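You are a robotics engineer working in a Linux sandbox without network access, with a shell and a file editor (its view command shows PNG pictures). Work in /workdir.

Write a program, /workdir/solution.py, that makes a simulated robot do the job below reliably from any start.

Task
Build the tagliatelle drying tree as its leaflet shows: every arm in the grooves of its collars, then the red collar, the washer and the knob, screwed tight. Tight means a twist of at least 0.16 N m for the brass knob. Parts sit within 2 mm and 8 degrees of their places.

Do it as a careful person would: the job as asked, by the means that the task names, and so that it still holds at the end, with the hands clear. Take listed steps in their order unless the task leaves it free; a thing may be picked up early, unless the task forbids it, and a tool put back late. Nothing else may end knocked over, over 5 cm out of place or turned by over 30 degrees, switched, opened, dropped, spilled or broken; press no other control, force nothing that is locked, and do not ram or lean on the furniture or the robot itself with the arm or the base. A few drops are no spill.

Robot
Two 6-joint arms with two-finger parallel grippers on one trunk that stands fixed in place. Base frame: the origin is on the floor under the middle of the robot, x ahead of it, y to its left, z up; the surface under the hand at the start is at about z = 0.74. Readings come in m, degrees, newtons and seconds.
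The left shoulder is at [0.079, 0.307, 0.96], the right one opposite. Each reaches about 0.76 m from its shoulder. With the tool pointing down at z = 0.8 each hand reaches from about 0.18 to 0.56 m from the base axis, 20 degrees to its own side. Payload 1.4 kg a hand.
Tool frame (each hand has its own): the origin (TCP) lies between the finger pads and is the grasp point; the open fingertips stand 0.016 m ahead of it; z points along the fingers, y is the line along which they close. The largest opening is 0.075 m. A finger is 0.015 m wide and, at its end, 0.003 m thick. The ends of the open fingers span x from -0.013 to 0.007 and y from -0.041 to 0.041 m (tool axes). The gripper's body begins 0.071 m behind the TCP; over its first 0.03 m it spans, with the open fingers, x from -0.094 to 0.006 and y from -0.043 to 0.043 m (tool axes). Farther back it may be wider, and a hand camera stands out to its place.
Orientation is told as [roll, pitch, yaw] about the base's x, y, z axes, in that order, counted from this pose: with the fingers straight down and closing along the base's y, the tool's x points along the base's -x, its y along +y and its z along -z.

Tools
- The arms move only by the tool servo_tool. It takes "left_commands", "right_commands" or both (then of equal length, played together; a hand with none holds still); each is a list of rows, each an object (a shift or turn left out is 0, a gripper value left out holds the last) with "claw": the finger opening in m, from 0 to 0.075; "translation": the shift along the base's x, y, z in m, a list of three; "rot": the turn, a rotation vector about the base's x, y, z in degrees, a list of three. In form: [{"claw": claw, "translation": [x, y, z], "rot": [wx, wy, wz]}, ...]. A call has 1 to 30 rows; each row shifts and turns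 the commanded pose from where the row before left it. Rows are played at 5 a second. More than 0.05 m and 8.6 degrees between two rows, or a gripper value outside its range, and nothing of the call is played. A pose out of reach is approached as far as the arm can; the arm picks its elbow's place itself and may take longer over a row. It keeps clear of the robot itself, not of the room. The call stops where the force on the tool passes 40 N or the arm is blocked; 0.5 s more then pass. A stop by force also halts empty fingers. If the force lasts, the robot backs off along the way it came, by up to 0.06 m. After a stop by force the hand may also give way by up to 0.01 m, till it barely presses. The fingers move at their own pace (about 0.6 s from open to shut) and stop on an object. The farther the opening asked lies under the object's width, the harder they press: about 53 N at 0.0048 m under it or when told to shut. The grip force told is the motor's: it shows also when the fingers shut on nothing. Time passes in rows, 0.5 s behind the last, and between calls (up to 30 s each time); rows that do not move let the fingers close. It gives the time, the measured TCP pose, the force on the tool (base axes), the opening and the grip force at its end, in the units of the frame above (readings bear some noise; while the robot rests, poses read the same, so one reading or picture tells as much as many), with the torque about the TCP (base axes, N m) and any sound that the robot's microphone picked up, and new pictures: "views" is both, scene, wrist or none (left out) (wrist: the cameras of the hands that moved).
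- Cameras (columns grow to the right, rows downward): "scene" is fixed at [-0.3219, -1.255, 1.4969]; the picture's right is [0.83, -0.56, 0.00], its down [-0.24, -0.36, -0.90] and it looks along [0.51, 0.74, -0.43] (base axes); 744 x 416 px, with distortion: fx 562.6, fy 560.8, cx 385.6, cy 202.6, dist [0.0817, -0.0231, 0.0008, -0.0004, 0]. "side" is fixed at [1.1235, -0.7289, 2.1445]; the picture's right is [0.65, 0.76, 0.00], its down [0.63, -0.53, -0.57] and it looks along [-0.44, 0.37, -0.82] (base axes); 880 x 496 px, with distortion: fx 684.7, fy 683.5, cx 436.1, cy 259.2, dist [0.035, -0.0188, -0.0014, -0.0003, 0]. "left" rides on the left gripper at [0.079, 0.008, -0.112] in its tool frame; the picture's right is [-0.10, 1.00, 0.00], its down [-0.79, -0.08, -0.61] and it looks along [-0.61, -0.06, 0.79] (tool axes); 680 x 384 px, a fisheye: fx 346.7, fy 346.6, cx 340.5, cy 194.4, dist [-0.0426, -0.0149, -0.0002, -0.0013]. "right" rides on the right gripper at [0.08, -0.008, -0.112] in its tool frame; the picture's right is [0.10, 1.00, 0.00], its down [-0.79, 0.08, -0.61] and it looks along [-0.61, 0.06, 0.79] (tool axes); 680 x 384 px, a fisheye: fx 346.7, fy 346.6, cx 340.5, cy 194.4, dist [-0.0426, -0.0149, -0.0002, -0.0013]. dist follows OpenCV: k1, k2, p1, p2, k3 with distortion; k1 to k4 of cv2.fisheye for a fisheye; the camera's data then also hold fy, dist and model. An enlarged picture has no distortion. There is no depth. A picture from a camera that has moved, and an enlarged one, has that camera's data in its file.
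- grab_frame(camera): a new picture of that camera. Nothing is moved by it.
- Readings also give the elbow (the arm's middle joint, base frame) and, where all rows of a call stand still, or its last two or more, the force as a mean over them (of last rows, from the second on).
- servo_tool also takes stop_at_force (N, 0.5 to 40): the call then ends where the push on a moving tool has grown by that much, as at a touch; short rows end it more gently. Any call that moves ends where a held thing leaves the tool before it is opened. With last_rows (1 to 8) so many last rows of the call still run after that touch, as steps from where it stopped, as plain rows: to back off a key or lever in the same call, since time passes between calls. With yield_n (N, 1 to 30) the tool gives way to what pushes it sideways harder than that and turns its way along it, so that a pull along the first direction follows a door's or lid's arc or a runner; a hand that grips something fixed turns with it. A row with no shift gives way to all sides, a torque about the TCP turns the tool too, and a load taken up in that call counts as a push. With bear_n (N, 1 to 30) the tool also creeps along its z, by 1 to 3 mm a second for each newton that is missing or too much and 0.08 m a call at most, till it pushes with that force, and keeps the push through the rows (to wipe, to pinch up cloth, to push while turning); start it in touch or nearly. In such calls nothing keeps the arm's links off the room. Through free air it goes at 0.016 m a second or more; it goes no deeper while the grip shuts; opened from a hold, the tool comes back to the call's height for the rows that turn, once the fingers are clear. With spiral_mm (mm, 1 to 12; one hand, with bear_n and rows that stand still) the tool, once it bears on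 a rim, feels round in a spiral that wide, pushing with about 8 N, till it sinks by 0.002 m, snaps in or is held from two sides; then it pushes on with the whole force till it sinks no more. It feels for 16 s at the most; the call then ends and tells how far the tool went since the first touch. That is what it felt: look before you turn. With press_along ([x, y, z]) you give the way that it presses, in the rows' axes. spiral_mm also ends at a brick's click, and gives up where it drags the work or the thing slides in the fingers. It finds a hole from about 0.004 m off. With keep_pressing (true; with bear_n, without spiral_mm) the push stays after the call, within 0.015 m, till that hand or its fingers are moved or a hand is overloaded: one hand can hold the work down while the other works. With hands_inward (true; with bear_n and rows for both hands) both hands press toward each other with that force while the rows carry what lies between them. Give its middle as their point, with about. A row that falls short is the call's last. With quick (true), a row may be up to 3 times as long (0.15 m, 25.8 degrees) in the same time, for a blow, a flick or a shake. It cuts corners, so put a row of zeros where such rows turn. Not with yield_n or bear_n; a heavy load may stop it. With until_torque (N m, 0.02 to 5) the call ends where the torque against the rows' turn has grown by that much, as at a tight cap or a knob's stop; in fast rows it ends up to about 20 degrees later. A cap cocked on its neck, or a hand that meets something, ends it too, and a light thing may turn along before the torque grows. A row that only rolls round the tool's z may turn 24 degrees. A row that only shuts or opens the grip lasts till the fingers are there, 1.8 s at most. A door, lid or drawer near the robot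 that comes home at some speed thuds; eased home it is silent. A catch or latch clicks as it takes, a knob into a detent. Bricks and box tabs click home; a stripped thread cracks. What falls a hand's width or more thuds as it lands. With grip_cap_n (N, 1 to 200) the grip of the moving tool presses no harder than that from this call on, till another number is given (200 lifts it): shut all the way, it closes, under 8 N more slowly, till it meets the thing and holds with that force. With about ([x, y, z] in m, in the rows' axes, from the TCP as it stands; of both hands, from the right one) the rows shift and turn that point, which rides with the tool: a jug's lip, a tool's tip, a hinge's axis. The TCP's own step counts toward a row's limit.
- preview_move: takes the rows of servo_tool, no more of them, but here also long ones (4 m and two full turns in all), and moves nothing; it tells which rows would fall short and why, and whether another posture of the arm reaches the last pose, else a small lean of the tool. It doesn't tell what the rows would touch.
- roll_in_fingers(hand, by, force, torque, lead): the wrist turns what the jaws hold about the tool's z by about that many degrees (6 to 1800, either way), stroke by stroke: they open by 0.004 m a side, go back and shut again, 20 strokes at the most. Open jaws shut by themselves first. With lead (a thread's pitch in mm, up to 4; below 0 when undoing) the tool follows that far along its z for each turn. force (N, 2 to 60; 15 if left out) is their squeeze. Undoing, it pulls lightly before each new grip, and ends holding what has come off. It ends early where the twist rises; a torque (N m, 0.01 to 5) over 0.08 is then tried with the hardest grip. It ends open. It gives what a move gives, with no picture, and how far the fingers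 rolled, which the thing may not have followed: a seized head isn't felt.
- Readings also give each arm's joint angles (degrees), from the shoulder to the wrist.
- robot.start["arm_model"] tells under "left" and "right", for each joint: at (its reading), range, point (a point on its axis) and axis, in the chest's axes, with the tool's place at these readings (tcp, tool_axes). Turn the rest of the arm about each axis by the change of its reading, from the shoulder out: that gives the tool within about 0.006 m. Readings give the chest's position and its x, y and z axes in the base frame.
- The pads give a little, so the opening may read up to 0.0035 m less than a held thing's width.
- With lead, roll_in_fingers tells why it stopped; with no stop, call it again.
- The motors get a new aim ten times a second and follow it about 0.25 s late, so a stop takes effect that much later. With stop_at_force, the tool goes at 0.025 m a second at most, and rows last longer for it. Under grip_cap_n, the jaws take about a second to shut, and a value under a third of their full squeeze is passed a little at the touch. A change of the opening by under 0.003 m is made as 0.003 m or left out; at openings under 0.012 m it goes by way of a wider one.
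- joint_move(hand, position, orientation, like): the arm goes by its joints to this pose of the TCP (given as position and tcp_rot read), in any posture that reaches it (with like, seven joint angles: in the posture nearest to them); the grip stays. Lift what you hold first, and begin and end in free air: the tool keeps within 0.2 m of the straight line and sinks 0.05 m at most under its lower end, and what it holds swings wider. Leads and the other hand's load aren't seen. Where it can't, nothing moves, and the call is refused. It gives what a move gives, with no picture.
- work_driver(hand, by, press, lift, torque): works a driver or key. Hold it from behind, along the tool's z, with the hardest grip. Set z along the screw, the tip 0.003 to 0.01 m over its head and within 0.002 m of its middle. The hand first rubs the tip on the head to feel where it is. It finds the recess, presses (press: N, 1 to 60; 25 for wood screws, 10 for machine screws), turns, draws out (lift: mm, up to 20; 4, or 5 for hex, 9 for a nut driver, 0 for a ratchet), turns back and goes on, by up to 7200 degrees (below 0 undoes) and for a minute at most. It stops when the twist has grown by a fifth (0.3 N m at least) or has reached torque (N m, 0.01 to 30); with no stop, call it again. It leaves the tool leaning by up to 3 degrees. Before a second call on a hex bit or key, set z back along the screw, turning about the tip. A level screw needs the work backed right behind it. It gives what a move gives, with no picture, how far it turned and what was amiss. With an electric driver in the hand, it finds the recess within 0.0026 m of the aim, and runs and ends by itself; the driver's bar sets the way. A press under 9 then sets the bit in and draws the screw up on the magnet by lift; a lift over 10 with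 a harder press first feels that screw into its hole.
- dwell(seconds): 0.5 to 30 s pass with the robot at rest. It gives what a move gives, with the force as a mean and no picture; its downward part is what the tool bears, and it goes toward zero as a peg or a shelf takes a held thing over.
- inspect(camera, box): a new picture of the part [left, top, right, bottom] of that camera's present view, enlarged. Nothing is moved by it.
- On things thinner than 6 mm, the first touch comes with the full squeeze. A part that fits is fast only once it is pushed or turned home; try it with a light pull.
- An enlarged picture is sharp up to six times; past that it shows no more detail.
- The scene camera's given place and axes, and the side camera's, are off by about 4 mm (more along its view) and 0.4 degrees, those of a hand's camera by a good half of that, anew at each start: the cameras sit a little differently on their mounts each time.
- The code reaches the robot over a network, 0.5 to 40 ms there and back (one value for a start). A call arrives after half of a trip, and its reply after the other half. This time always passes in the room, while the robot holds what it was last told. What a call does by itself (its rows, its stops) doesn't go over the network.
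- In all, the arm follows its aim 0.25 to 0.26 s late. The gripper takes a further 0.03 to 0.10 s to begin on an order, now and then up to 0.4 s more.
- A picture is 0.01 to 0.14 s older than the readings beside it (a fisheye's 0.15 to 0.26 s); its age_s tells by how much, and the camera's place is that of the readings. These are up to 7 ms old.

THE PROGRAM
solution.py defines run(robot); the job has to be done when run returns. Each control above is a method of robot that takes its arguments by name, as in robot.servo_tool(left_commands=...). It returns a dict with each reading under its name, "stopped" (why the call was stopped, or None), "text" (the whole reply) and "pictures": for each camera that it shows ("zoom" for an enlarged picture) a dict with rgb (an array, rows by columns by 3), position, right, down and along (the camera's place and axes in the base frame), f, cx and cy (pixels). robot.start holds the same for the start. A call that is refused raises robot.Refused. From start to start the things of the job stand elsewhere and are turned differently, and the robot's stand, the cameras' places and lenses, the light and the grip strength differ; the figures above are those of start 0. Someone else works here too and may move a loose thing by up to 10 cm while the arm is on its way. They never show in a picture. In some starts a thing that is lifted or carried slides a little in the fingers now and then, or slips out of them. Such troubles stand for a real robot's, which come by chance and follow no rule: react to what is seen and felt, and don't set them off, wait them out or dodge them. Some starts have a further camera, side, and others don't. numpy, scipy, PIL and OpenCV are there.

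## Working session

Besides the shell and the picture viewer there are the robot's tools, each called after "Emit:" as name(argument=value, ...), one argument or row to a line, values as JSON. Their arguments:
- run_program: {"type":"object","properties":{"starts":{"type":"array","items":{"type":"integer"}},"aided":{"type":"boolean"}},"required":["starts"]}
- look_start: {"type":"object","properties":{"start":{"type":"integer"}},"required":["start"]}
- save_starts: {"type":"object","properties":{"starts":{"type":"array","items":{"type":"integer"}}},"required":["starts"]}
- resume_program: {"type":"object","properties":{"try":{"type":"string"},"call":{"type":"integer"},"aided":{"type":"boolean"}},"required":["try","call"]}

Start 0 reads:
time_s: 0.0
left_position: [0.2933, 0.4115, 0.9697]
left_tcp_rot: [0.1, 1.0, 0.6]
left_force: [0.1, -0.3, 0.7]
left_moment: [0.02, -0.02, 0.02]
left_opening: 0.0751
left_grasp_force: 0.0
left_joint angles: [-21.7, 6.7, 0.0, 100.0, 74.2, 90.5, -21.1]
left_elbow: [0.1069, 0.319, 1.222]
right_position: [0.279, -0.1838, 1.0167]
right_tcp_rot: [0.4, 0.3, 0.3]
right_force: [0.6, -0.1, -0.6]
right_moment: [0.0, 0.02, -0.04]
right_opening: 0.0751
right_grasp_force: 0.0
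right_joint angles: [23.6, 3.9, 0.0, 92.3, 83.9, 89.5, 23.3]
right_elbow: [0.0952, -0.2849, 1.2231]
chest position: [-0.0001, -0.0002, 0.9601]
chest axes: [[1.0, 0.0, 0.0], [0.0, 1.0, 0.0], [0.0, 0.0, 1.0]]
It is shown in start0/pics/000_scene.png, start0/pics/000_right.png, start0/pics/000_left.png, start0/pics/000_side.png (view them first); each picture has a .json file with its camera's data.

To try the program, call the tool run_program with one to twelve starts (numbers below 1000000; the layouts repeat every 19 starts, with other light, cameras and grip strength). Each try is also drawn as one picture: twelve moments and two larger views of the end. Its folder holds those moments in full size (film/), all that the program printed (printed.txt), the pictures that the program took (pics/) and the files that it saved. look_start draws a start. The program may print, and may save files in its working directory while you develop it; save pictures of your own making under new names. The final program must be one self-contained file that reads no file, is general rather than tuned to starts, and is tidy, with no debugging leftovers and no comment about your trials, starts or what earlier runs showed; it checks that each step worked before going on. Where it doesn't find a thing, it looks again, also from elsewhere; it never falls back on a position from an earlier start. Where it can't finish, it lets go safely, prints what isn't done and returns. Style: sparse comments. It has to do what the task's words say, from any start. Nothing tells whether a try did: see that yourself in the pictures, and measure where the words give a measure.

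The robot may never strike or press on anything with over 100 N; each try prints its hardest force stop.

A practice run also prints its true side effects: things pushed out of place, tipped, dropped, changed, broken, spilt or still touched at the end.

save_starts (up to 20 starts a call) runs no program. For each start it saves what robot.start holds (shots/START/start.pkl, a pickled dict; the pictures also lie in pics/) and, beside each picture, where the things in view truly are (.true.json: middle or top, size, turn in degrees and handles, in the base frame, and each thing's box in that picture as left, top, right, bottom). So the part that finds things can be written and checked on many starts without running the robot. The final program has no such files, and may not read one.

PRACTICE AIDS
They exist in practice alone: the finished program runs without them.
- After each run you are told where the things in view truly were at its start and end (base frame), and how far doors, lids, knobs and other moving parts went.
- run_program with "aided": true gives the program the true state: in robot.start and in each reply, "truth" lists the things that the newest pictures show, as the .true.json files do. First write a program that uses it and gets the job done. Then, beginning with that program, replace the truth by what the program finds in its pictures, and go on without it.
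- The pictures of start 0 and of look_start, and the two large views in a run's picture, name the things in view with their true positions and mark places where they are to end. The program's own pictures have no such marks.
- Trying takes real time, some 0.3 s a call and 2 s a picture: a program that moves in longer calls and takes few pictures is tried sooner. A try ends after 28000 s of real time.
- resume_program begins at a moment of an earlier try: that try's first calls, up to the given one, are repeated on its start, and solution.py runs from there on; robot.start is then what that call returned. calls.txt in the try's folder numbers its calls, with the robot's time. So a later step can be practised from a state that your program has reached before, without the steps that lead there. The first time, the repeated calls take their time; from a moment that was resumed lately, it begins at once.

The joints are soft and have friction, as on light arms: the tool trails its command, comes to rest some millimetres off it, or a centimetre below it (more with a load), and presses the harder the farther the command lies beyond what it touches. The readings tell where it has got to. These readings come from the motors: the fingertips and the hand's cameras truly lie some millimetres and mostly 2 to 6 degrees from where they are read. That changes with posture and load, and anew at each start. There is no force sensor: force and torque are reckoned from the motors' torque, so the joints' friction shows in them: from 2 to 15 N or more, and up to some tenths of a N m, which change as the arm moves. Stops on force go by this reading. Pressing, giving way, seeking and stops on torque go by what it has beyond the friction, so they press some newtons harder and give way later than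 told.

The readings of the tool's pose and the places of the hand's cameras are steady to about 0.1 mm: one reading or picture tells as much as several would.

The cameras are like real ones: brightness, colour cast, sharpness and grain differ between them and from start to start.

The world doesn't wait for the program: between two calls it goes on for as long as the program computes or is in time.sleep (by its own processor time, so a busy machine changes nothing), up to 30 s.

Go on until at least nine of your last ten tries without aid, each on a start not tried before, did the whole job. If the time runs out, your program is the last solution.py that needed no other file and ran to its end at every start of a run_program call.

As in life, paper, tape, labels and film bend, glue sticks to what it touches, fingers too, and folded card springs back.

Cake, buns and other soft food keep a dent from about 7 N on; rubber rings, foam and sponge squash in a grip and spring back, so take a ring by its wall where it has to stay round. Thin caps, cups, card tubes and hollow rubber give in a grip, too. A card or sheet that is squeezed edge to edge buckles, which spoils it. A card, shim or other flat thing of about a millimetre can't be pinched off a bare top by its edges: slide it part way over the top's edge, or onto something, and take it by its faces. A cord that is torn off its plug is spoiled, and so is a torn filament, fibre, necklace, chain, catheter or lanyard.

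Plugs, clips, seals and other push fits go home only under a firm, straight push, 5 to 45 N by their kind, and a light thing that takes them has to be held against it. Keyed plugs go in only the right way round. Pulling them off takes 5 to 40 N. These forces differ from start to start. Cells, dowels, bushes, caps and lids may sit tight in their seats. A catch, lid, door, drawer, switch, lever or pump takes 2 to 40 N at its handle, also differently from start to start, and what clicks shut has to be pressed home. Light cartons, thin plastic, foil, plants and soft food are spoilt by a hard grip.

```bash
cd /workdir; ls -laR . | head -50; nproc; free -g; python3 -c "import cv2, numpy, scipy; print(cv2.__version__, numpy.__version__, scipy.__version__)"; python3 --version
```

```text
.:
total 16
drwxr-xr-x  4 agent agent 4096 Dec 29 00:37 .
drwxr-xr-x 22 root  root  4096 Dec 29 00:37 ..
drwxr-xr-x  2 agent agent 4096 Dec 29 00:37 pics
drwxr-xr-x  3 agent agent 4096 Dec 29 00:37 start0

./pics:
total 8
drwxr-xr-x 2 agent agent 4096 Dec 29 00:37 .
drwxr-xr-x 4 agent agent 4096 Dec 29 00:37 ..

./start0:
total 12
drwxr-xr-x 3 agent agent 4096 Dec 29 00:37 .
drwxr-xr-x 4 agent agent 4096 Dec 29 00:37 ..
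drwxr-xr-x 2 agent agent 4096 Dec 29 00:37 pics

./start0/pics:
total 1780
drwxr-xr-x 2 agent agent   4096 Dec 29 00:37 .
drwxr-xr-x 3 agent agent   4096 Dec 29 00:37 ..
-rw-r--r-- 1 agent agent    278 Jan  1  1970 000_left.json
-rw-r--r-- 1 agent agent 369530 Jan  1  1970 000_left.png
-rw-r--r-- 1 agent agent    278 Jan  1  1970 000_right.json
-rw-r--r-- 1 agent agent 413874 Jan  1  1970 000_right.png
-rw-r--r-- 1 agent agent    278 Jan  1  1970 000_scene.json
-rw-r--r-- 1 agent agent 385033 Jan  1  1970 000_scene.png
-rw-r--r-- 1 agent agent    276 Jan  1  1970 000_side.json
-rw-r--r-- 1 agent agent 618271 Jan  1  1970 000_side.png
2
               total        used        free      shared  buff/cache   available
Mem:               3           0           3           0           0           3
Swap:              0           0           0
4.12.0 2.3.5 1.16.1
Python 3.13.15
```

View /workdir/start0/pics/000_scene.png

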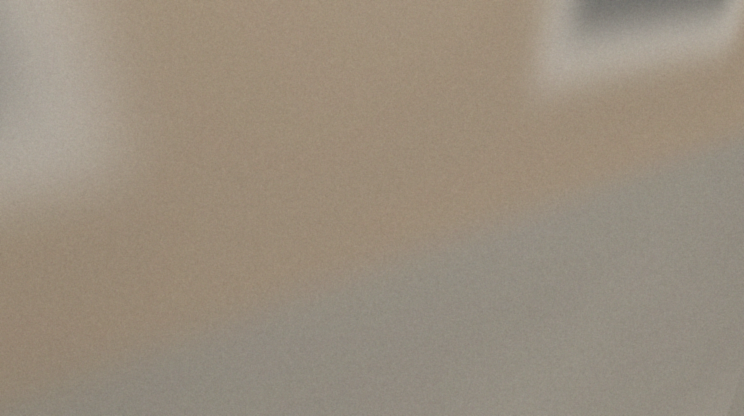

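View /workdir/start0/pics/000_right.png

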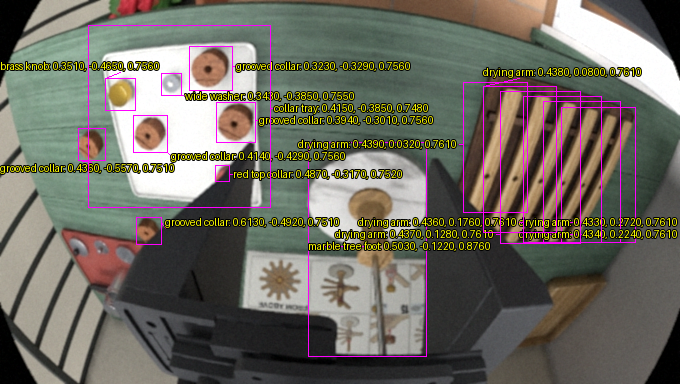

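View /workdir/start0/pics/000_left.png

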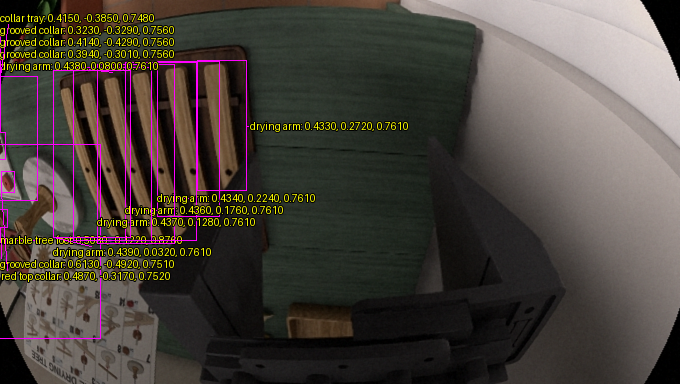

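View /workdir/start0/pics/000_side.png

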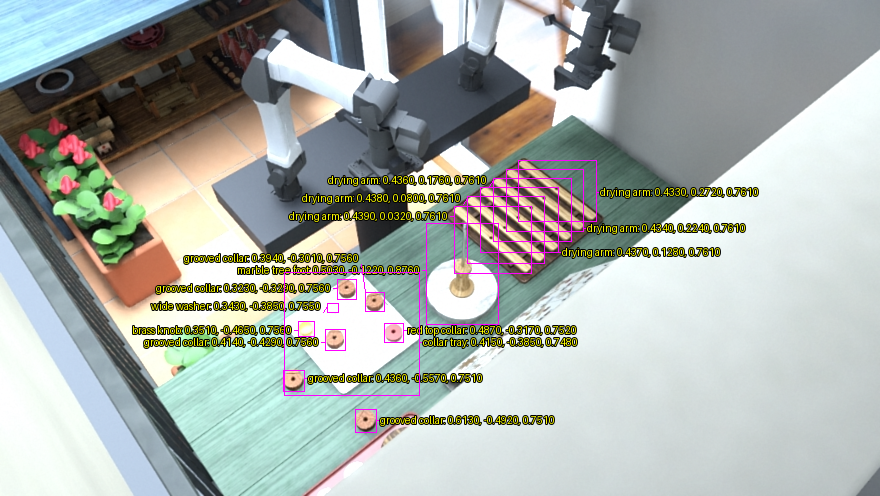

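Emit:
save_starts(
  starts=[0,1,2,3,4,5,6,7,8,9,10,11,12,13,14,15,16,17,18],
)

```text
shots/0: start.pkl, pics/000_scene.true.json, pics/000_right.true.json, pics/000_left.true.json, pics/000_side.true.json
shots/1: start.pkl, pics/000_scene.true.json, pics/000_right.true.json, pics/000_left.true.json, pics/000_side.true.json
shots/2: start.pkl, pics/000_scene.true.json, pics/000_right.true.json, pics/000_left.true.json, pics/000_side.true.json
shots/3: start.pkl, pics/000_scene.true.json, pics/000_right.true.json, pics/000_left.true.json, pics/000_side.true.json
shots/4: start.pkl, pics/000_scene.true.json, pics/000_right.true.json, pics/000_left.true.json
shots/5: start.pkl, pics/000_scene.true.json, pics/000_right.true.json, pics/000_left.true.json, pics/000_side.true.json
shots/6: start.pkl, pics/000_scene.true.json, pics/000_right.true.json, pics/000_left.true.json, pics/000_side.true.json
shots/7: start.pkl, pics/000_scene.true.json, pics/000_right.true.json, pics/000_left.true.json, pics/000_side.true.json
shots/8: start.pkl, pics/000_scene.true.json, pics/000_right.true.json, pics/000_left.true.json, pics/000_side.true.json
shots/9: start.pkl, pics/000_scene.true.json, pics/000_right.true.json, pics/000_left.true.json, pics/000_side.true.json
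shots/10: start.pkl, pics/000_scene.true.json, pics/000_right.true.json, pics/000_left.true.json, pics/000_side.true.json
shots/11: start.pkl, pics/000_scene.true.json, pics/000_right.true.json, pics/000_left.true.json, pics/000_side.true.json
shots/12: start.pkl, pics/000_scene.true.json, pics/000_right.true.json, pics/000_left.true.json, pics/000_side.true.json
shots/13: start.pkl, pics/000_scene.true.json, pics/000_right.true.json, pics/000_left.true.json, pics/000_side.true.json
shots/14: start.pkl, pics/000_scene.true.json, pics/000_right.true.json, pics/000_left.true.json, pics/000_side.true.json
shots/15: start.pkl, pics/000_scene.true.json, pics/000_right.true.json, pics/000_left.true.json, pics/000_side.true.json
shots/16: start.pkl, pics/000_scene.true.json, pics/000_right.true.json, pics/000_left.true.json, pics/000_side.true.json
shots/17: start.pkl, pics/000_scene.true.json, pics/000_right.true.json, pics/000_left.true.json, pics/000_side.true.json
shots/18: start.pkl, pics/000_scene.true.json, pics/000_right.true.json, pics/000_left.true.json, pics/000_side.true.json
```

```bash
cd /workdir; cat start0/pics/*.json
```

```text
{"position": [0.2144, 0.419, 1.0839], "right": [0.0865, 0.9962, -0.0013], "down": [0.7985, -0.0686, 0.5981], "along": [0.5958, -0.0527, -0.8014], "f": 346.7, "cx": 340.5, "cy": 194.4, "fy": 346.6, "dist": [-0.0426, -0.0149, -0.0002, -0.0013], "model": "fisheye", "age_s": 0.182}{"position": [0.2008, -0.1918, 1.1291], "right": [-0.1041, 0.9946, 0.0065], "down": [0.7895, 0.0786, 0.6087], "along": [0.6049, 0.0684, -0.7934], "f": 346.7, "cx": 340.5, "cy": 194.4, "fy": 346.6, "dist": [-0.0426, -0.0149, -0.0002, -0.0013], "model": "fisheye", "age_s": 0.217}{"position": [-0.3219, -1.255, 1.4969], "right": [0.8252, -0.5648, 0.0], "down": [-0.2445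, -0.3572, -0.9014], "along": [0.5092, 0.7439, -0.4329], "f": 562.6, "cx": 385.6, "cy": 202.6, "fy": 560.8, "dist": [0.0817, -0.0231, 0.0008, -0.0004, 0], "model": "radial", "age_s": 0.039}{"position": [1.1235, -0.7289, 2.1445], "right": [0.646, 0.7633, 0.0], "down": [0.6265, -0.5302, -0.5713], "along": [-0.4361, 0.3691, -0.8207], "f": 684.7, "cx": 436.1, "cy": 259.2, "fy": 683.5, "dist": [0.035, -0.0188, -0.0014, -0.0003, 0], "model": "radial", "age_s": 0.045}
```

```bash
cd /workdir; ls shots/0 shots/0/pics; cat shots/0/pics/000_right.true.json; python3 -c "
import pickle
d=pickle.load(open('shots/0/start.pkl','rb'))
for k,v in d.items():
    if k=='pictures':
        for c,p in v.items(): print(c,{a:(b.shape if a=='rgb' else b) for a,b in p.items()})
    else: print(k,':',v)
"
```

```text
shots/0:
pics
start.pkl

shots/0/pics:
000_left.json
000_left.png
000_left.true.json
000_right.json
000_right.png
000_right.true.json
000_scene.json
000_scene.png
000_scene.true.json
000_side.json
000_side.png
000_side.true.json
{"time_s": 0.0, "things": [{"name": "marble tree foot", "centre": [0.503, -0.122, 0.876], "size": [0.17, 0.17, 0.273], "yaw": 166.0, "tilt": 0, "foot_top_z": [0.74, 1.013], "box": [308, 142, 426, 356]}, {"name": "drying arm", "centre": [0.433, 0.272, 0.761], "size": [0.26, 0.024, 0.008], "yaw": 1.0, "tilt": 0, "foot_top_z": [0.757, 0.765], "box": [561, 107, 635, 242]}, {"name": "drying arm", "centre": [0.434, 0.224, 0.761], "size": [0.26, 0.024, 0.008], "yaw": 1.0, "tilt": 0, "foot_top_z": [0.757, 0.765], "box": [543, 101, 620, 242]}, {"name": "drying arm", "centre": [0.436, 0.176, 0.761], "size": [0.26, 0.024, 0.008], "yaw": 1.0, "tilt": 0, "foot_top_z": [0.757, 0.765], "box": [523, 96, 601, 242]}, {"name": "drying arm", "centre": [0.437, 0.128, 0.761], "size":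 [0.26, 0.024, 0.008], "yaw": 1.0, "tilt": 0, "foot_top_z": [0.757, 0.765], "box": [500, 91, 580, 243]}, {"name": "drying arm", "centre": [0.438, 0.08, 0.761], "size": [0.26, 0.024, 0.008], "yaw": 1.0, "tilt": 0, "foot_top_z": [0.757, 0.765], "box": [483, 86, 556, 232]}, {"name": "drying arm", "centre": [0.439, 0.032, 0.761], "size": [0.26, 0.024, 0.008], "yaw": 1.0, "tilt": 0, "foot_top_z": [0.757, 0.765], "box": [463, 82, 527, 212]}, {"name": "grooved collar", "centre": [0.436, -0.557, 0.751], "size": [0.042, 0.042, 0.022], "yaw": 37.0, "tilt": 0, "foot_top_z": [0.74, 0.762], "box": [78, 128, 105, 160]}, {"name": "grooved collar", "centre": [0.613, -0.492, 0.751], "size": [0.042, 0.042, 0.022], "yaw": -81.0, "tilt": 0, "foot_top_z": [0.74, 0.762], "box": [136, 217, 161, 244]}, {"name": "grooved collar", "centre": [0.394, -0.301, 0.756], "size": [0.042, 0.042, 0.022], "yaw": -133.0, "tilt": 0, "foot_top_z": [0.745, 0.767], "box": [216, 102, 255, 142]}, {"name": "grooved collar", "centre": [0.414, -0.429, 0.756], "size": [0.042, 0.042, 0.022], "yaw": -145.0, "tilt": 0, "foot_top_z": [0.745, 0.767], "box": [133, 115, 167, 152]}, {"name": "grooved collar", "centre": [0.323, -0.329, 0.756], "size": [0.042, 0.042, 0.022], "yaw": -106.0, "tilt": 0, "foot_top_z": [0.745, 0.767], "box": [189, 46, 232, 90]}, {"name": "red top collar", "centre": [0.487, -0.317, 0.752], "size": [0.042, 0.042, 0.015], "yaw": -70.0, "tilt": 0, "foot_top_z": [0.745, 0.76], "box": [215, 165, 229, 181]}, {"name": "wide washer", "centre": [0.343, -0.385, 0.755], "size": [0.024, 0.024, 0.002], "yaw": -90.0, "tilt": 0, "foot_top_z": [0.754, 0.756], "box": [161, 73, 181, 95]}, {"name": "brass knob", "centre": [0.351, -0.465, 0.756], "size": [0.034, 0.034, 0.023], "yaw": 100.0, "tilt": 0, "foot_top_z": [0.745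, 0.768], "box": [105, 78, 135, 110]}, {"name": "collar tray", "centre": [0.415, -0.385, 0.748], "size": [0.22, 0.24, 0.017], "yaw": -90.0, "tilt": 0, "foot_top_z": [0.74, 0.757], "box": [88, 25, 270, 207]}]}stopped : None
text : time_s: 0.0
left_position: [0.2933, 0.4115, 0.9697]
left_tcp_rot: [0.1, 1.0, 0.6]
left_force: [0.1, -0.3, 0.7]
left_moment: [0.02, -0.02, 0.02]
left_opening: 0.0751
left_grasp_force: 0.0
left_joint angles: [-21.7, 6.7, 0.0, 100.0, 74.2, 90.5, -21.1]
left_elbow: [0.1069, 0.319, 1.222]
right_position: [0.279, -0.1838, 1.0167]
right_tcp_rot: [0.4, 0.3, 0.3]
right_force: [0.6, -0.1, -0.6]
right_moment: [0.0, 0.02, -0.04]
right_opening: 0.0751
right_grasp_force: 0.0
right_joint angles: [23.6, 3.9, 0.0, 92.3, 83.9, 89.5, 23.3]
right_elbow: [0.0952, -0.2849, 1.2231]
chest position: [-0.0001, -0.0002, 0.9601]
chest axes: [[1.0, 0.0, 0.0], [0.0, 1.0, 0.0], [0.0, 0.0, 1.0]]
time_s : 0.0
left_position : [0.2933, 0.4115, 0.9697]
left_tcp_rot : [0.1, 1.0, 0.6]
left_force : [0.1, -0.3, 0.7]
left_moment : [0.02, -0.02, 0.02]
left_opening : 0.0751
left_grasp_force : 0.0
left_joint angles : [-21.7, 6.7, 0.0, 100.0, 74.2, 90.5, -21.1]
left_elbow : [0.1069, 0.319, 1.222]
right_position : [0.279, -0.1838, 1.0167]
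right_tcp_rot : [0.4, 0.3, 0.3]
right_force : [0.6, -0.1, -0.6]
right_moment : [0.0, 0.02, -0.04]
right_opening : 0.0751
right_grasp_force : 0.0
right_joint angles : [23.6, 3.9, 0.0, 92.3, 83.9, 89.5, 23.3]
right_elbow : [0.0952, -0.2849, 1.2231]
chest position : [-0.0001, -0.0002, 0.9601]
chest axes : [[1.0, 0.0, 0.0], [0.0, 1.0, 0.0], [0.0, 0.0, 1.0]]
scene {'position': array([-0.3219, -1.255 ,  1.4969]), 'right': array([ 0.8252, -0.5648,  0.    ]), 'down': array([-0.2445, -0.3572, -0.9014]), 'along': array([ 0.5092,  0.7439, -0.4329]), 'f': 562.6, 'cx': 385.6, 'cy': 202.6, 'fy': 560.8, 'dist': array([ 0.0817, -0.0231,  0.0008, -0.0004,  0.    ]), 'model': 'radial', 'age_s': 0.039, 'rgb': (416, 744, 3)}
right {'position': array([ 0.2008, -0.1918,  1.1291]), 'right': array([-0.1041,  0.9946,  0.0065]), 'down': array([0.7895, 0.0786, 0.6087]), 'along': array([ 0.6049,  0.0684, -0.7934]), 'f': 346.7, 'cx': 340.5, 'cy': 194.4, 'fy': 346.6, 'dist': array([-0.0426, -0.0149, -0.0002, -0.0013]), 'model': 'fisheye', 'age_s': 0.217, 'rgb': (384, 680, 3)}
left {'position': array([0.2144, 0.419 , 1.0839]), 'right': array([ 0.0865,  0.9962, -0.0013]), 'down': array([ 0.7985, -0.0686,  0.5981]), 'along': array([ 0.5958, -0.0527, -0.8014]), 'f': 346.7, 'cx': 340.5, 'cy': 194.4, 'fy': 346.6, 'dist': array([-0.0426, -0.0149, -0.0002, -0.0013]), 'model': 'fisheye', 'age_s': 0.182, 'rgb': (384, 680, 3)}
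side {'position': array([ 1.1235, -0.7289,  2.1445]), 'right': array([0.646 , 0.7633, 0.    ]), 'down': array([ 0.6265, -0.5302, -0.5713]), 'along': array([-0.4361,  0.3691, -0.8207]), 'f': 684.7, 'cx': 436.1, 'cy': 259.2, 'fy': 683.5, 'dist': array([ 0.035 , -0.0188, -0.0014, -0.0003,  0.    ]), 'model': 'radial', 'age_s': 0.045, 'rgb': (496, 880, 3)}
arm_model : {'left': {'at': [-21.74, 6.69, 0.0, 100.02, 74.17, 90.47, -21.13], 'range': [[-148.0, 173.0], [-88.0, 118.0], [0.0, 0.0], [2.0, 175.0], [-88.0, 88.0], [2.0, 178.0], [-118.0, 118.0]], 'point': [[0.06, 0.3, -0.0409], [0.0786, 0.3074, 0.0], [0.0786, 0.3074, 0.0], [0.1071, 0.3188, 0.2622], [0.3411, 0.4121, 0.2492], [0.3768, 0.4263, 0.1746], [0.3395, 0.4117, 0.1399]], 'axis': [[0.0, 0.0, -1.0], [-0.3704, 0.9289, 0.0], [0.0, 0.0, 0.0], [-0.3704, 0.9289, 0.0], [-0.3704, 0.9289, 0.0], [0.9288, 0.3703, -0.0154], [0.0173, -0.0019, 0.9998]], 'slides': [False, False, False, False, False, False, False], 'tcp': [0.2932, 0.4115, 0.0097], 'tool_axes': [[-0.9998, -0.0106, 0.0173], [-0.0105, 0.9999, 0.0021], [-0.0173, 0.0019, -0.9998]]}, 'right': {'at': [23.6, 3.87, 0.0, 92.32, 83.88, 89.48, 23.25], 'range': [[-148.0, 173.0], [-88.0, 118.0], [0.0, 0.0], [2.0, 175.0], [-88.0, 88.0], [2.0, 178.0], [-118.0, 118.0]], 'point': [[0.06, -0.3, -0.0409], [0.0783, -0.292, 0.0], [0.0783, -0.292, 0.0], [0.0947, -0.2848, 0.2634], [0.3238, -0.1847, 0.2966], [0.3599, -0.169, 0.2226], [0.3235, -0.1845, 0.1873]], 'axis': [[0.0, 0.0, 1.0], [-0.4003, 0.9164, 0.0], [0.0, 0.0, 0.0], [-0.4003, 0.9164, 0.0], [-0.4003, 0.9164, 0.0], [-0.9164, -0.4003, 0.0014], [-0.0049, 0.0077, -1.0]], 'slides': [False, False, False, False, False, False, False], 'tcp': [0.2789, -0.1838, 0.0565], 'tool_axes': [[-1.0, -0.0061, 0.0048], [-0.006, 1.0, 0.0077], [-0.0049, 0.0077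, -1.0]]}}
```

```bash
cd /workdir; mkdir -p w; cat > w/mont.py <<'E'
import sys,cv2,numpy as np
def mont(files,out,cols=2,scale=1.0,labels=None):
    ims=[]
    for i,f in enumerate(files):
        im=cv2.imread(f) if isinstance(f,str) else f.copy()
        if im is None: im=np.zeros((100,100,3),np.uint8)
        im=cv2.resize(im,None,fx=scale,fy=scale,interpolation=cv2.INTER_AREA if scale<1 else cv2.INTER_CUBIC)
        lab=labels[i] if labels else (f[-32:] if isinstance(f,str) else str(i))
        cv2.putText(im,lab,(4,14),0,0.45,(0,0,0),3);cv2.putText(im,lab,(4,14),0,0.45,(0,255,255),1)
        ims.append(im)
    h=max(i.shape[0] for i in ims);w=max(i.shape[1] for i in ims)
    rows=(len(ims)+cols-1)//cols
    M=np.zeros((rows*h,cols*w,3),np.uint8)
    for k,im in enumerate(ims):
        M[k//cols*h:k//cols*h+im.shape[0],k%cols*w:k%cols*w+im.shape[1]]=im
    cv2.imwrite(out,M)
if __name__=='__main__':
    mont(sys.argv[4:],sys.argv[1],int(sys.argv[2]),float(sys.argv[3]))
E
python3 w/mont.py w/m1.png 3 0.9 $(for i in 1 2 3 4 5 6; do echo shots/$i/pics/000_right.png shots/$i/pics/000_left.png shots/$i/pics/000_scene.png; done)
```

```text
(no output)
```

View /workdir/w/m1.png

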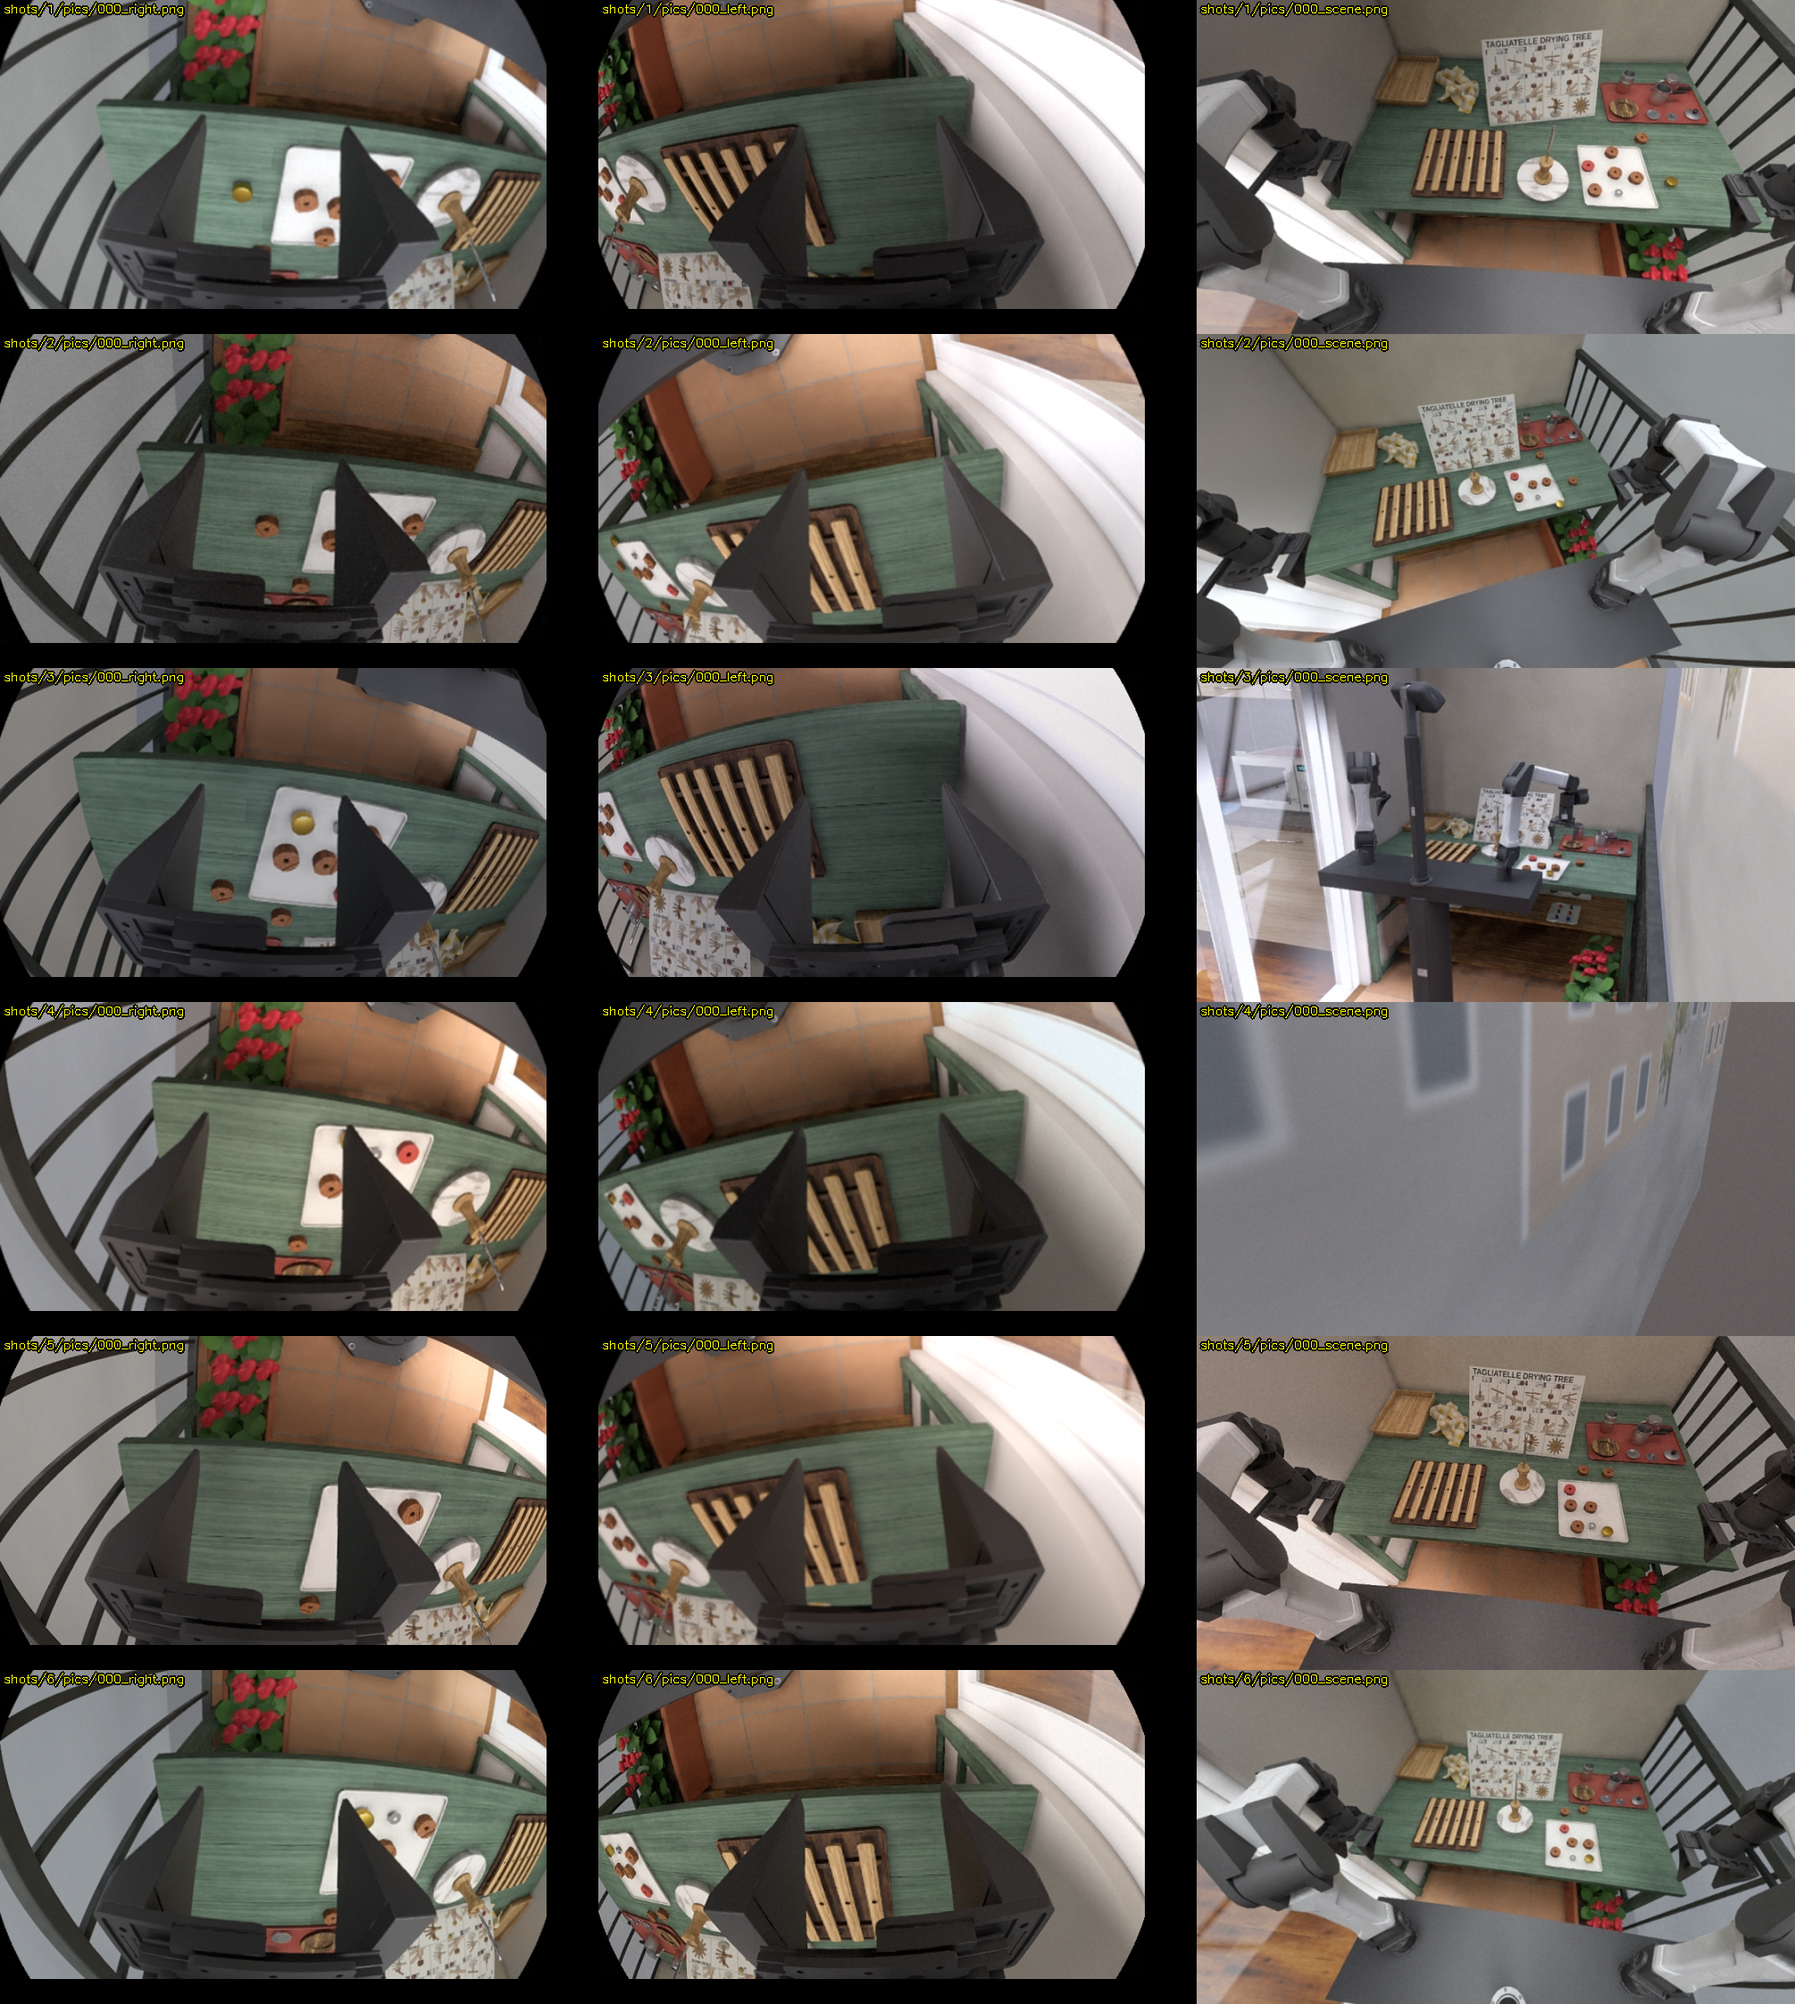

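```bash
cd /workdir; cat > w/tr.py <<'E'
import json,glob,pickle
for s in range(19):
    T={}
    for f in glob.glob(f'shots/{s}/pics/*.true.json'):
        for t in json.load(open(f))['things']:
            T[(t['name'],tuple(t['centre']))]=t
    d=pickle.load(open(f'shots/{s}/start.pkl','rb'))
    print('start',s,'L',d['left_position'],'R',d['right_position'],'chest',d['chest position'][2], {c:(p['rgb'].shape[:2],p['f']) for c,p in d['pictures'].items() if c in('left','right')})
    arms=[t for (n,c),t in sorted(T.items()) if n=='drying arm']
    print('   arms',len(arms),[(t['centre'],t['yaw']) for t in (arms[0],arms[-1])],arms[0]['size'])
    print('   ','; '.join(f"{n.split()[0]+n.split()[-1][0]} {c[0]:.3f} {c[1]:.3f} {t['foot_top_z'][0]:.3f} {t['yaw']:.0f}"+(f" T{t['tilt']}" if t['tilt'] else '') for (n,c),t in sorted(T.items()) if n!='drying arm'))
E
python3 w/tr.py
```

```text
start 0 L [0.2933, 0.4115, 0.9697] R [0.279, -0.1838, 1.0167] chest 0.9601 {'right': ((384, 680), 346.7), 'left': ((384, 680), 346.7)}
   arms 6 [([0.433, 0.272, 0.761], 1.0), ([0.439, 0.032, 0.761], 1.0)] [0.26, 0.024, 0.008]
    brassk 0.351 -0.465 0.745 100; collart 0.415 -0.385 0.740 -90; groovedc 0.323 -0.329 0.745 -106; groovedc 0.394 -0.301 0.745 -133; groovedc 0.414 -0.429 0.745 -145; groovedc 0.436 -0.557 0.740 37; groovedc 0.613 -0.492 0.740 -81; marblef 0.503 -0.122 0.740 166; redc 0.487 -0.317 0.745 -70; widew 0.343 -0.385 0.754 -90
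start 1 L [0.2838, 0.436, 0.9708] R [0.2406, -0.488, 0.9704] chest 0.9599 {'right': ((384, 680), 346.7), 'left': ((384, 680), 346.7)}
   arms 6 [([0.537, 0.307, 0.761], 1.0), ([0.541, 0.116, 0.761], 1.0)] [0.26, 0.024, 0.008]
    brassk 0.487 -0.501 0.740 -52; collart 0.510 -0.329 0.740 -90; groovedc 0.440 -0.255 0.745 93; groovedc 0.494 -0.393 0.745 7; groovedc 0.510 -0.329 0.745 -15; groovedc 0.596 -0.333 0.745 49; groovedc 0.670 -0.453 0.740 15; marblef 0.473 -0.089 0.740 173; redc 0.535 -0.246 0.745 21; widew 0.438 -0.330 0.754 -90
start 2 L [0.2677, 0.4588, 0.9693] R [0.2603, -0.469, 0.9699] chest 0.9599 {'right': ((384, 680), 346.7), 'left': ((384, 680), 346.7)}
   arms 6 [([0.575, 0.122, 0.761], -1.0), ([0.579, 0.362, 0.761], -1.0)] [0.26, 0.024, 0.008]
    brassk 0.433 -0.362 0.738 173 T14; collart 0.565 -0.285 0.740 -90; groovedc 0.511 -0.202 0.745 70; groovedc 0.540 -0.477 0.740 14; groovedc 0.565 -0.353 0.745 -60; groovedc 0.565 -0.285 0.745 -15; groovedc 0.746 -0.387 0.740 -8; marblef 0.596 -0.029 0.740 -75; redc 0.637 -0.217 0.745 -70; widew 0.493 -0.285 0.754 -90
start 3 L [0.2919, 0.4144, 0.9991] R [0.2242, -0.5063, 0.9717] chest 0.9598 {'right': ((384, 680), 346.7), 'left': ((384, 680), 346.7)}
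   arms 6 [([0.475, 0.019, 0.761], 0.0), ([0.477, 0.259, 0.761], 0.0)] [0.26, 0.024, 0.008]
    brassk 0.372 -0.426 0.745 -95; collart 0.450 -0.371 0.740 -95; groovedc 0.394 -0.311 0.745 -94; groovedc 0.443 -0.439 0.745 -65; groovedc 0.450 -0.371 0.745 -20; groovedc 0.542 -0.540 0.740 100; groovedc 0.613 -0.419 0.740 158; marblef 0.567 -0.120 0.740 91; redc 0.528 -0.310 0.745 -75; widew 0.378 -0.364 0.754 -95
start 4 L [0.2568, 0.468, 0.9705] R [0.2674, -0.4588, 1.0076] chest 0.96 {'right': ((384, 680), 346.7), 'left': ((384, 680), 346.7)}
   arms 6 [([0.552, 0.421, 0.761], 1.0), ([0.558, 0.182, 0.761], 1.0)] [0.26, 0.024, 0.008]
    brassk 0.407 -0.326 0.745 93; collart 0.501 -0.265 0.740 -85; groovedc 0.501 -0.265 0.745 -10; groovedc 0.507 -0.333 0.745 -55; groovedc 0.572 -0.209 0.745 179; groovedc 0.690 -0.358 0.740 -165; groovedc 0.692 -0.230 0.740 116; marblef 0.512 -0.004 0.740 -178; redc 0.416 -0.211 0.745 129; widew 0.429 -0.272 0.754 -85
start 5 L [0.2547, 0.4782, 0.9699] R [0.2696, -0.4508, 0.969] chest 0.9598 {'right': ((384, 680), 346.7), 'left': ((384, 680), 346.7)}
   arms 6 [([0.533, 0.423, 0.761], 1.0), ([0.537, 0.183, 0.761], 1.0)] [0.26, 0.024, 0.008]
    brassk 0.423 -0.279 0.745 170; collart 0.515 -0.235 0.740 -90; groovedc 0.432 -0.185 0.745 -176; groovedc 0.515 -0.235 0.745 -15; groovedc 0.515 -0.167 0.745 -110; groovedc 0.682 -0.315 0.740 -136; groovedc 0.687 -0.223 0.740 -176; marblef 0.586 0.010 0.740 -64; redc 0.587 -0.167 0.745 -70; widew 0.443 -0.235 0.754 -90
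start 6 L [0.2405, 0.4865, 0.9698] R [0.2777, -0.4359, 1.0038] chest 0.96 {'right': ((384, 680), 346.7), 'left': ((384, 680), 346.7)}
   arms 6 [([0.546, 0.461, 0.761], 3.0), ([0.559, 0.222, 0.761], 3.0)] [0.26, 0.024, 0.008]
    brassk 0.439 -0.265 0.745 -89; dryingt 0.552 0.342 0.740 -87; groovedc 0.452 -0.132 0.745 113; groovedc 0.510 -0.202 0.745 -14; groovedc 0.511 -0.270 0.745 -59; groovedc 0.683 -0.176 0.740 85; groovedc 0.710 -0.264 0.740 12; marblef 0.607 0.057 0.740 -101; redc 0.581 -0.172 0.745 137; widew 0.438 -0.203 0.754 -89
start 7 L [0.2803, 0.4357, 0.9714] R [0.292, -0.1592, 1.0269] chest 0.96 {'right': ((384, 680), 346.7), 'left': ((384, 680), 346.7)}
   arms 6 [([0.44, 0.08, 0.761], 0.0), ([0.44, 0.32, 0.761], 0.0)] [0.26, 0.024, 0.008]
    brassk 0.309 -0.244 0.745 126; collart 0.402 -0.314 0.740 -85; groovedc 0.329 -0.386 0.745 132; groovedc 0.396 -0.246 0.745 -105; groovedc 0.408 -0.382 0.745 -55; groovedc 0.419 -0.489 0.740 134; groovedc 0.584 -0.439 0.740 -112; marblef 0.505 -0.078 0.740 -95; redc 0.468 -0.240 0.745 -65; widew 0.330 -0.321 0.754 -85
start 8 L [0.2645, 0.4539, 0.9722] R [0.2564, -0.4658, 0.9718] chest 0.96 {'right': ((384, 680), 346.7), 'left': ((384, 680), 346.7)}
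   arms 6 [([0.484, 0.327, 0.761], 1.0), ([0.487, 0.135, 0.761], 1.0)] [0.26, 0.024, 0.008]
    brassk 0.393 -0.347 0.745 -90; collart 0.465 -0.285 0.740 -90; groovedc 0.412 -0.207 0.745 -97; groovedc 0.465 -0.353 0.745 -60; groovedc 0.465 -0.285 0.745 -15; groovedc 0.628 -0.444 0.740 -74; groovedc 0.656 -0.273 0.740 -84; marblef 0.469 -0.033 0.740 -112; redc 0.537 -0.217 0.745 -70; widew 0.393 -0.285 0.754 -90
start 9 L [0.2809, 0.4366, 0.9697] R [0.2423, -0.4878, 1.0074] chest 0.9601 {'right': ((384, 680), 346.7), 'left': ((384, 680), 346.7)}
   arms 6 [([0.54, 0.08, 0.761], 0.0), ([0.54, 0.32, 0.761], 0.0)] [0.26, 0.024, 0.008]
    brassk 0.413 -0.273 0.745 25; collart 0.514 -0.331 0.740 -90; groovedc 0.514 -0.331 0.745 -15; groovedc 0.514 -0.263 0.745 -110; groovedc 0.515 -0.399 0.745 -60; groovedc 0.690 -0.343 0.740 91; groovedc 0.696 -0.479 0.740 -143; marblef 0.494 -0.072 0.740 15; redc 0.603 -0.298 0.745 151; widew 0.442 -0.332 0.754 -90
start 10 L [0.267, 0.4603, 0.9702] R [0.2588, -0.4659, 0.9705] chest 0.96 {'right': ((384, 680), 346.7), 'left': ((384, 680), 346.7)}
   arms 6 [([0.464, 0.133, 0.761], -1.0), ([0.469, 0.373, 0.761], -1.0)] [0.26, 0.024, 0.008]
    brassk 0.388 -0.234 0.745 97; collart 0.457 -0.295 0.740 -92; groovedc 0.454 -0.363 0.745 -62; groovedc 0.457 -0.295 0.745 -17; groovedc 0.459 -0.228 0.745 -112; groovedc 0.526 -0.366 0.745 -42; groovedc 0.618 -0.327 0.740 -9; marblef 0.480 -0.012 0.740 -96; redc 0.535 -0.214 0.745 45; widew 0.385 -0.293 0.754 -92
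start 11 L [0.2699, 0.4585, 1.0117] R [0.2549, -0.4683, 0.9698] chest 0.9599 {'right': ((384, 680), 346.7), 'left': ((384, 680), 346.7)}
   arms 6 [([0.551, 0.276, 0.761], 0.0), ([0.552, 0.228, 0.761], 0.0)] [0.26, 0.024, 0.008]
    brassk 0.418 -0.372 0.745 151; collart 0.501 -0.280 0.740 -90; groovedc 0.408 -0.201 0.745 136; groovedc 0.501 -0.348 0.745 -60; groovedc 0.501 -0.280 0.745 -15; groovedc 0.544 -0.435 0.740 -166; groovedc 0.677 -0.397 0.740 38; marblef 0.601 -0.052 0.740 -81; redc 0.573 -0.212 0.745 -70; widew 0.429 -0.280 0.754 -90
start 12 L [0.2807, 0.4344, 0.9709] R [0.2401, -0.487, 1.0152] chest 0.9601 {'right': ((384, 680), 346.7), 'left': ((384, 680), 346.7)}
   arms 6 [([0.54, 0.08, 0.761], 0.0), ([0.54, 0.32, 0.761], 0.0)] [0.26, 0.024, 0.008]
    brassk 0.413 -0.400 0.745 -90; collart 0.515 -0.335 0.740 -90; groovedc 0.429 -0.276 0.745 -8; groovedc 0.510 -0.415 0.745 138; groovedc 0.515 -0.267 0.745 -110; groovedc 0.631 -0.471 0.740 55; groovedc 0.699 -0.413 0.740 -98; marblef 0.489 -0.090 0.740 -152; redc 0.587 -0.267 0.745 -70; widew 0.443 -0.335 0.754 -90
start 13 L [0.2661, 0.4592, 0.9682] R [0.2584, -0.4655, 1.0133] chest 0.9601 {'right': ((384, 680), 346.7), 'left': ((384, 680), 346.7)}
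   arms 6 [([0.537, 0.369, 0.761], 2.0), ([0.544, 0.129, 0.761], 2.0)] [0.26, 0.024, 0.008]
    brassk 0.383 -0.272 0.737 -23 T15; dryingt 0.540 0.249 0.740 -88; groovedc 0.423 -0.202 0.745 -35; groovedc 0.500 -0.223 0.745 -58; groovedc 0.504 -0.327 0.745 -113; groovedc 0.692 -0.384 0.740 103; groovedc 0.704 -0.286 0.740 -16; marblef 0.550 -0.030 0.740 -87; redc 0.609 -0.205 0.745 40; widew 0.443 -0.285 0.754 -90
start 14 L [0.246, 0.4794, 0.9699] R [0.2748, -0.4439, 0.9706] chest 0.96 {'right': ((384, 680), 346.7), 'left': ((384, 680), 346.7)}
   arms 6 [([0.49, 0.18, 0.761], 0.0), ([0.49, 0.42, 0.761], 0.0)] [0.26, 0.024, 0.008]
    brassk 0.333 -0.231 0.738 97 T14; collart 0.465 -0.235 0.740 -90; groovedc 0.412 -0.310 0.745 77; groovedc 0.449 -0.152 0.745 149; groovedc 0.465 -0.235 0.745 -15; groovedc 0.531 -0.386 0.740 -46; groovedc 0.620 -0.273 0.740 114; marblef 0.515 0.040 0.740 -95; redc 0.556 -0.164 0.745 -130; widew 0.393 -0.235 0.754 -90
start 15 L [0.3231, 0.225, 0.9735] R [0.2821, -0.4265, 0.97] chest 0.9601 {'right': ((384, 680), 346.7), 'left': ((384, 680), 346.7)}
   arms 6 [([0.464, 0.229, 0.761], 0.0), ([0.464, 0.469, 0.761], 0.0)] [0.26, 0.024, 0.008]
    brassk 0.342 -0.252 0.745 76; dryingt 0.464 0.349 0.740 -90; groovedc 0.444 -0.276 0.745 -62; groovedc 0.447 -0.208 0.745 -17; groovedc 0.449 -0.140 0.745 -112; groovedc 0.531 -0.211 0.745 166; groovedc 0.659 -0.209 0.740 108; marblef 0.556 0.082 0.740 -177; redc 0.521 -0.143 0.745 -72; widew 0.375 -0.205 0.754 -92
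start 16 L [0.2641, 0.4566, 0.9711] R [0.2594, -0.4666, 1.0052] chest 0.9601 {'right': ((384, 680), 346.7), 'left': ((384, 680), 346.7)}
   arms 6 [([0.54, 0.13, 0.761], 0.0), ([0.54, 0.37, 0.761], 0.0)] [0.26, 0.024, 0.008]
    brassk 0.427 -0.334 0.745 -163; collart 0.515 -0.285 0.740 -90; groovedc 0.451 -0.200 0.745 157; groovedc 0.506 -0.337 0.745 -139; groovedc 0.523 -0.249 0.745 -85; groovedc 0.579 -0.432 0.740 157; groovedc 0.597 -0.336 0.745 -165; marblef 0.509 -0.025 0.740 109; redc 0.587 -0.217 0.745 -70; widew 0.443 -0.285 0.754 -90
start 17 L [0.2909, 0.1634, 1.0129] R [0.3061, -0.1275, 0.9736] chest 0.96 {'right': ((384, 680), 346.7), 'left': ((384, 680), 346.7)}
   arms 6 [([0.426, 0.182, 0.761], -6.0), ([0.449, 0.421, 0.761], -6.0)] [0.26, 0.024, 0.008]
    brassk 0.343 -0.297 0.745 -90; collart 0.415 -0.235 0.740 -90; groovedc 0.415 -0.303 0.745 -60; groovedc 0.415 -0.235 0.745 -15; groovedc 0.415 -0.167 0.745 -110; groovedc 0.467 -0.407 0.740 115; groovedc 0.502 -0.319 0.745 9; marblef 0.480 0.004 0.740 76; redc 0.487 -0.167 0.745 -70; widew 0.343 -0.235 0.754 -90
start 18 L [0.2665, 0.4545, 0.9714] R [0.2562, -0.4692, 0.9968] chest 0.9599 {'right': ((384, 680), 346.7), 'left': ((384, 680), 346.7)}
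   arms 6 [([0.527, 0.134, 0.761], -1.0), ([0.531, 0.374, 0.761], -1.0)] [0.26, 0.024, 0.008]
    brassk 0.409 -0.367 0.745 158; dryingt 0.529 0.254 0.740 -91; groovedc 0.502 -0.367 0.745 -132; groovedc 0.515 -0.285 0.745 -15; groovedc 0.515 -0.217 0.745 -110; groovedc 0.584 -0.438 0.740 -105; groovedc 0.703 -0.325 0.740 -179; marblef 0.547 -0.046 0.740 26; redc 0.587 -0.217 0.745 -70; widew 0.443 -0.285 0.754 -90
```

```bash
cd /workdir; cat > solution.py <<'E'
def run(robot):
    print([a for a in dir(robot) if not a.startswith('_')])
    for box in ([300,25,450,145],[300,25,380,90],[370,25,450,90],[300,80,380,145],[370,80,450,145],[335,110,415,220],[410,170,510,250]):
        r=robot.inspect(camera='scene',box=box)
        print(r['text'], {k:(v.shape if k=='rgb' else v) for k,v in r['pictures']['zoom'].items()})
E
```

```text
(no output)
```

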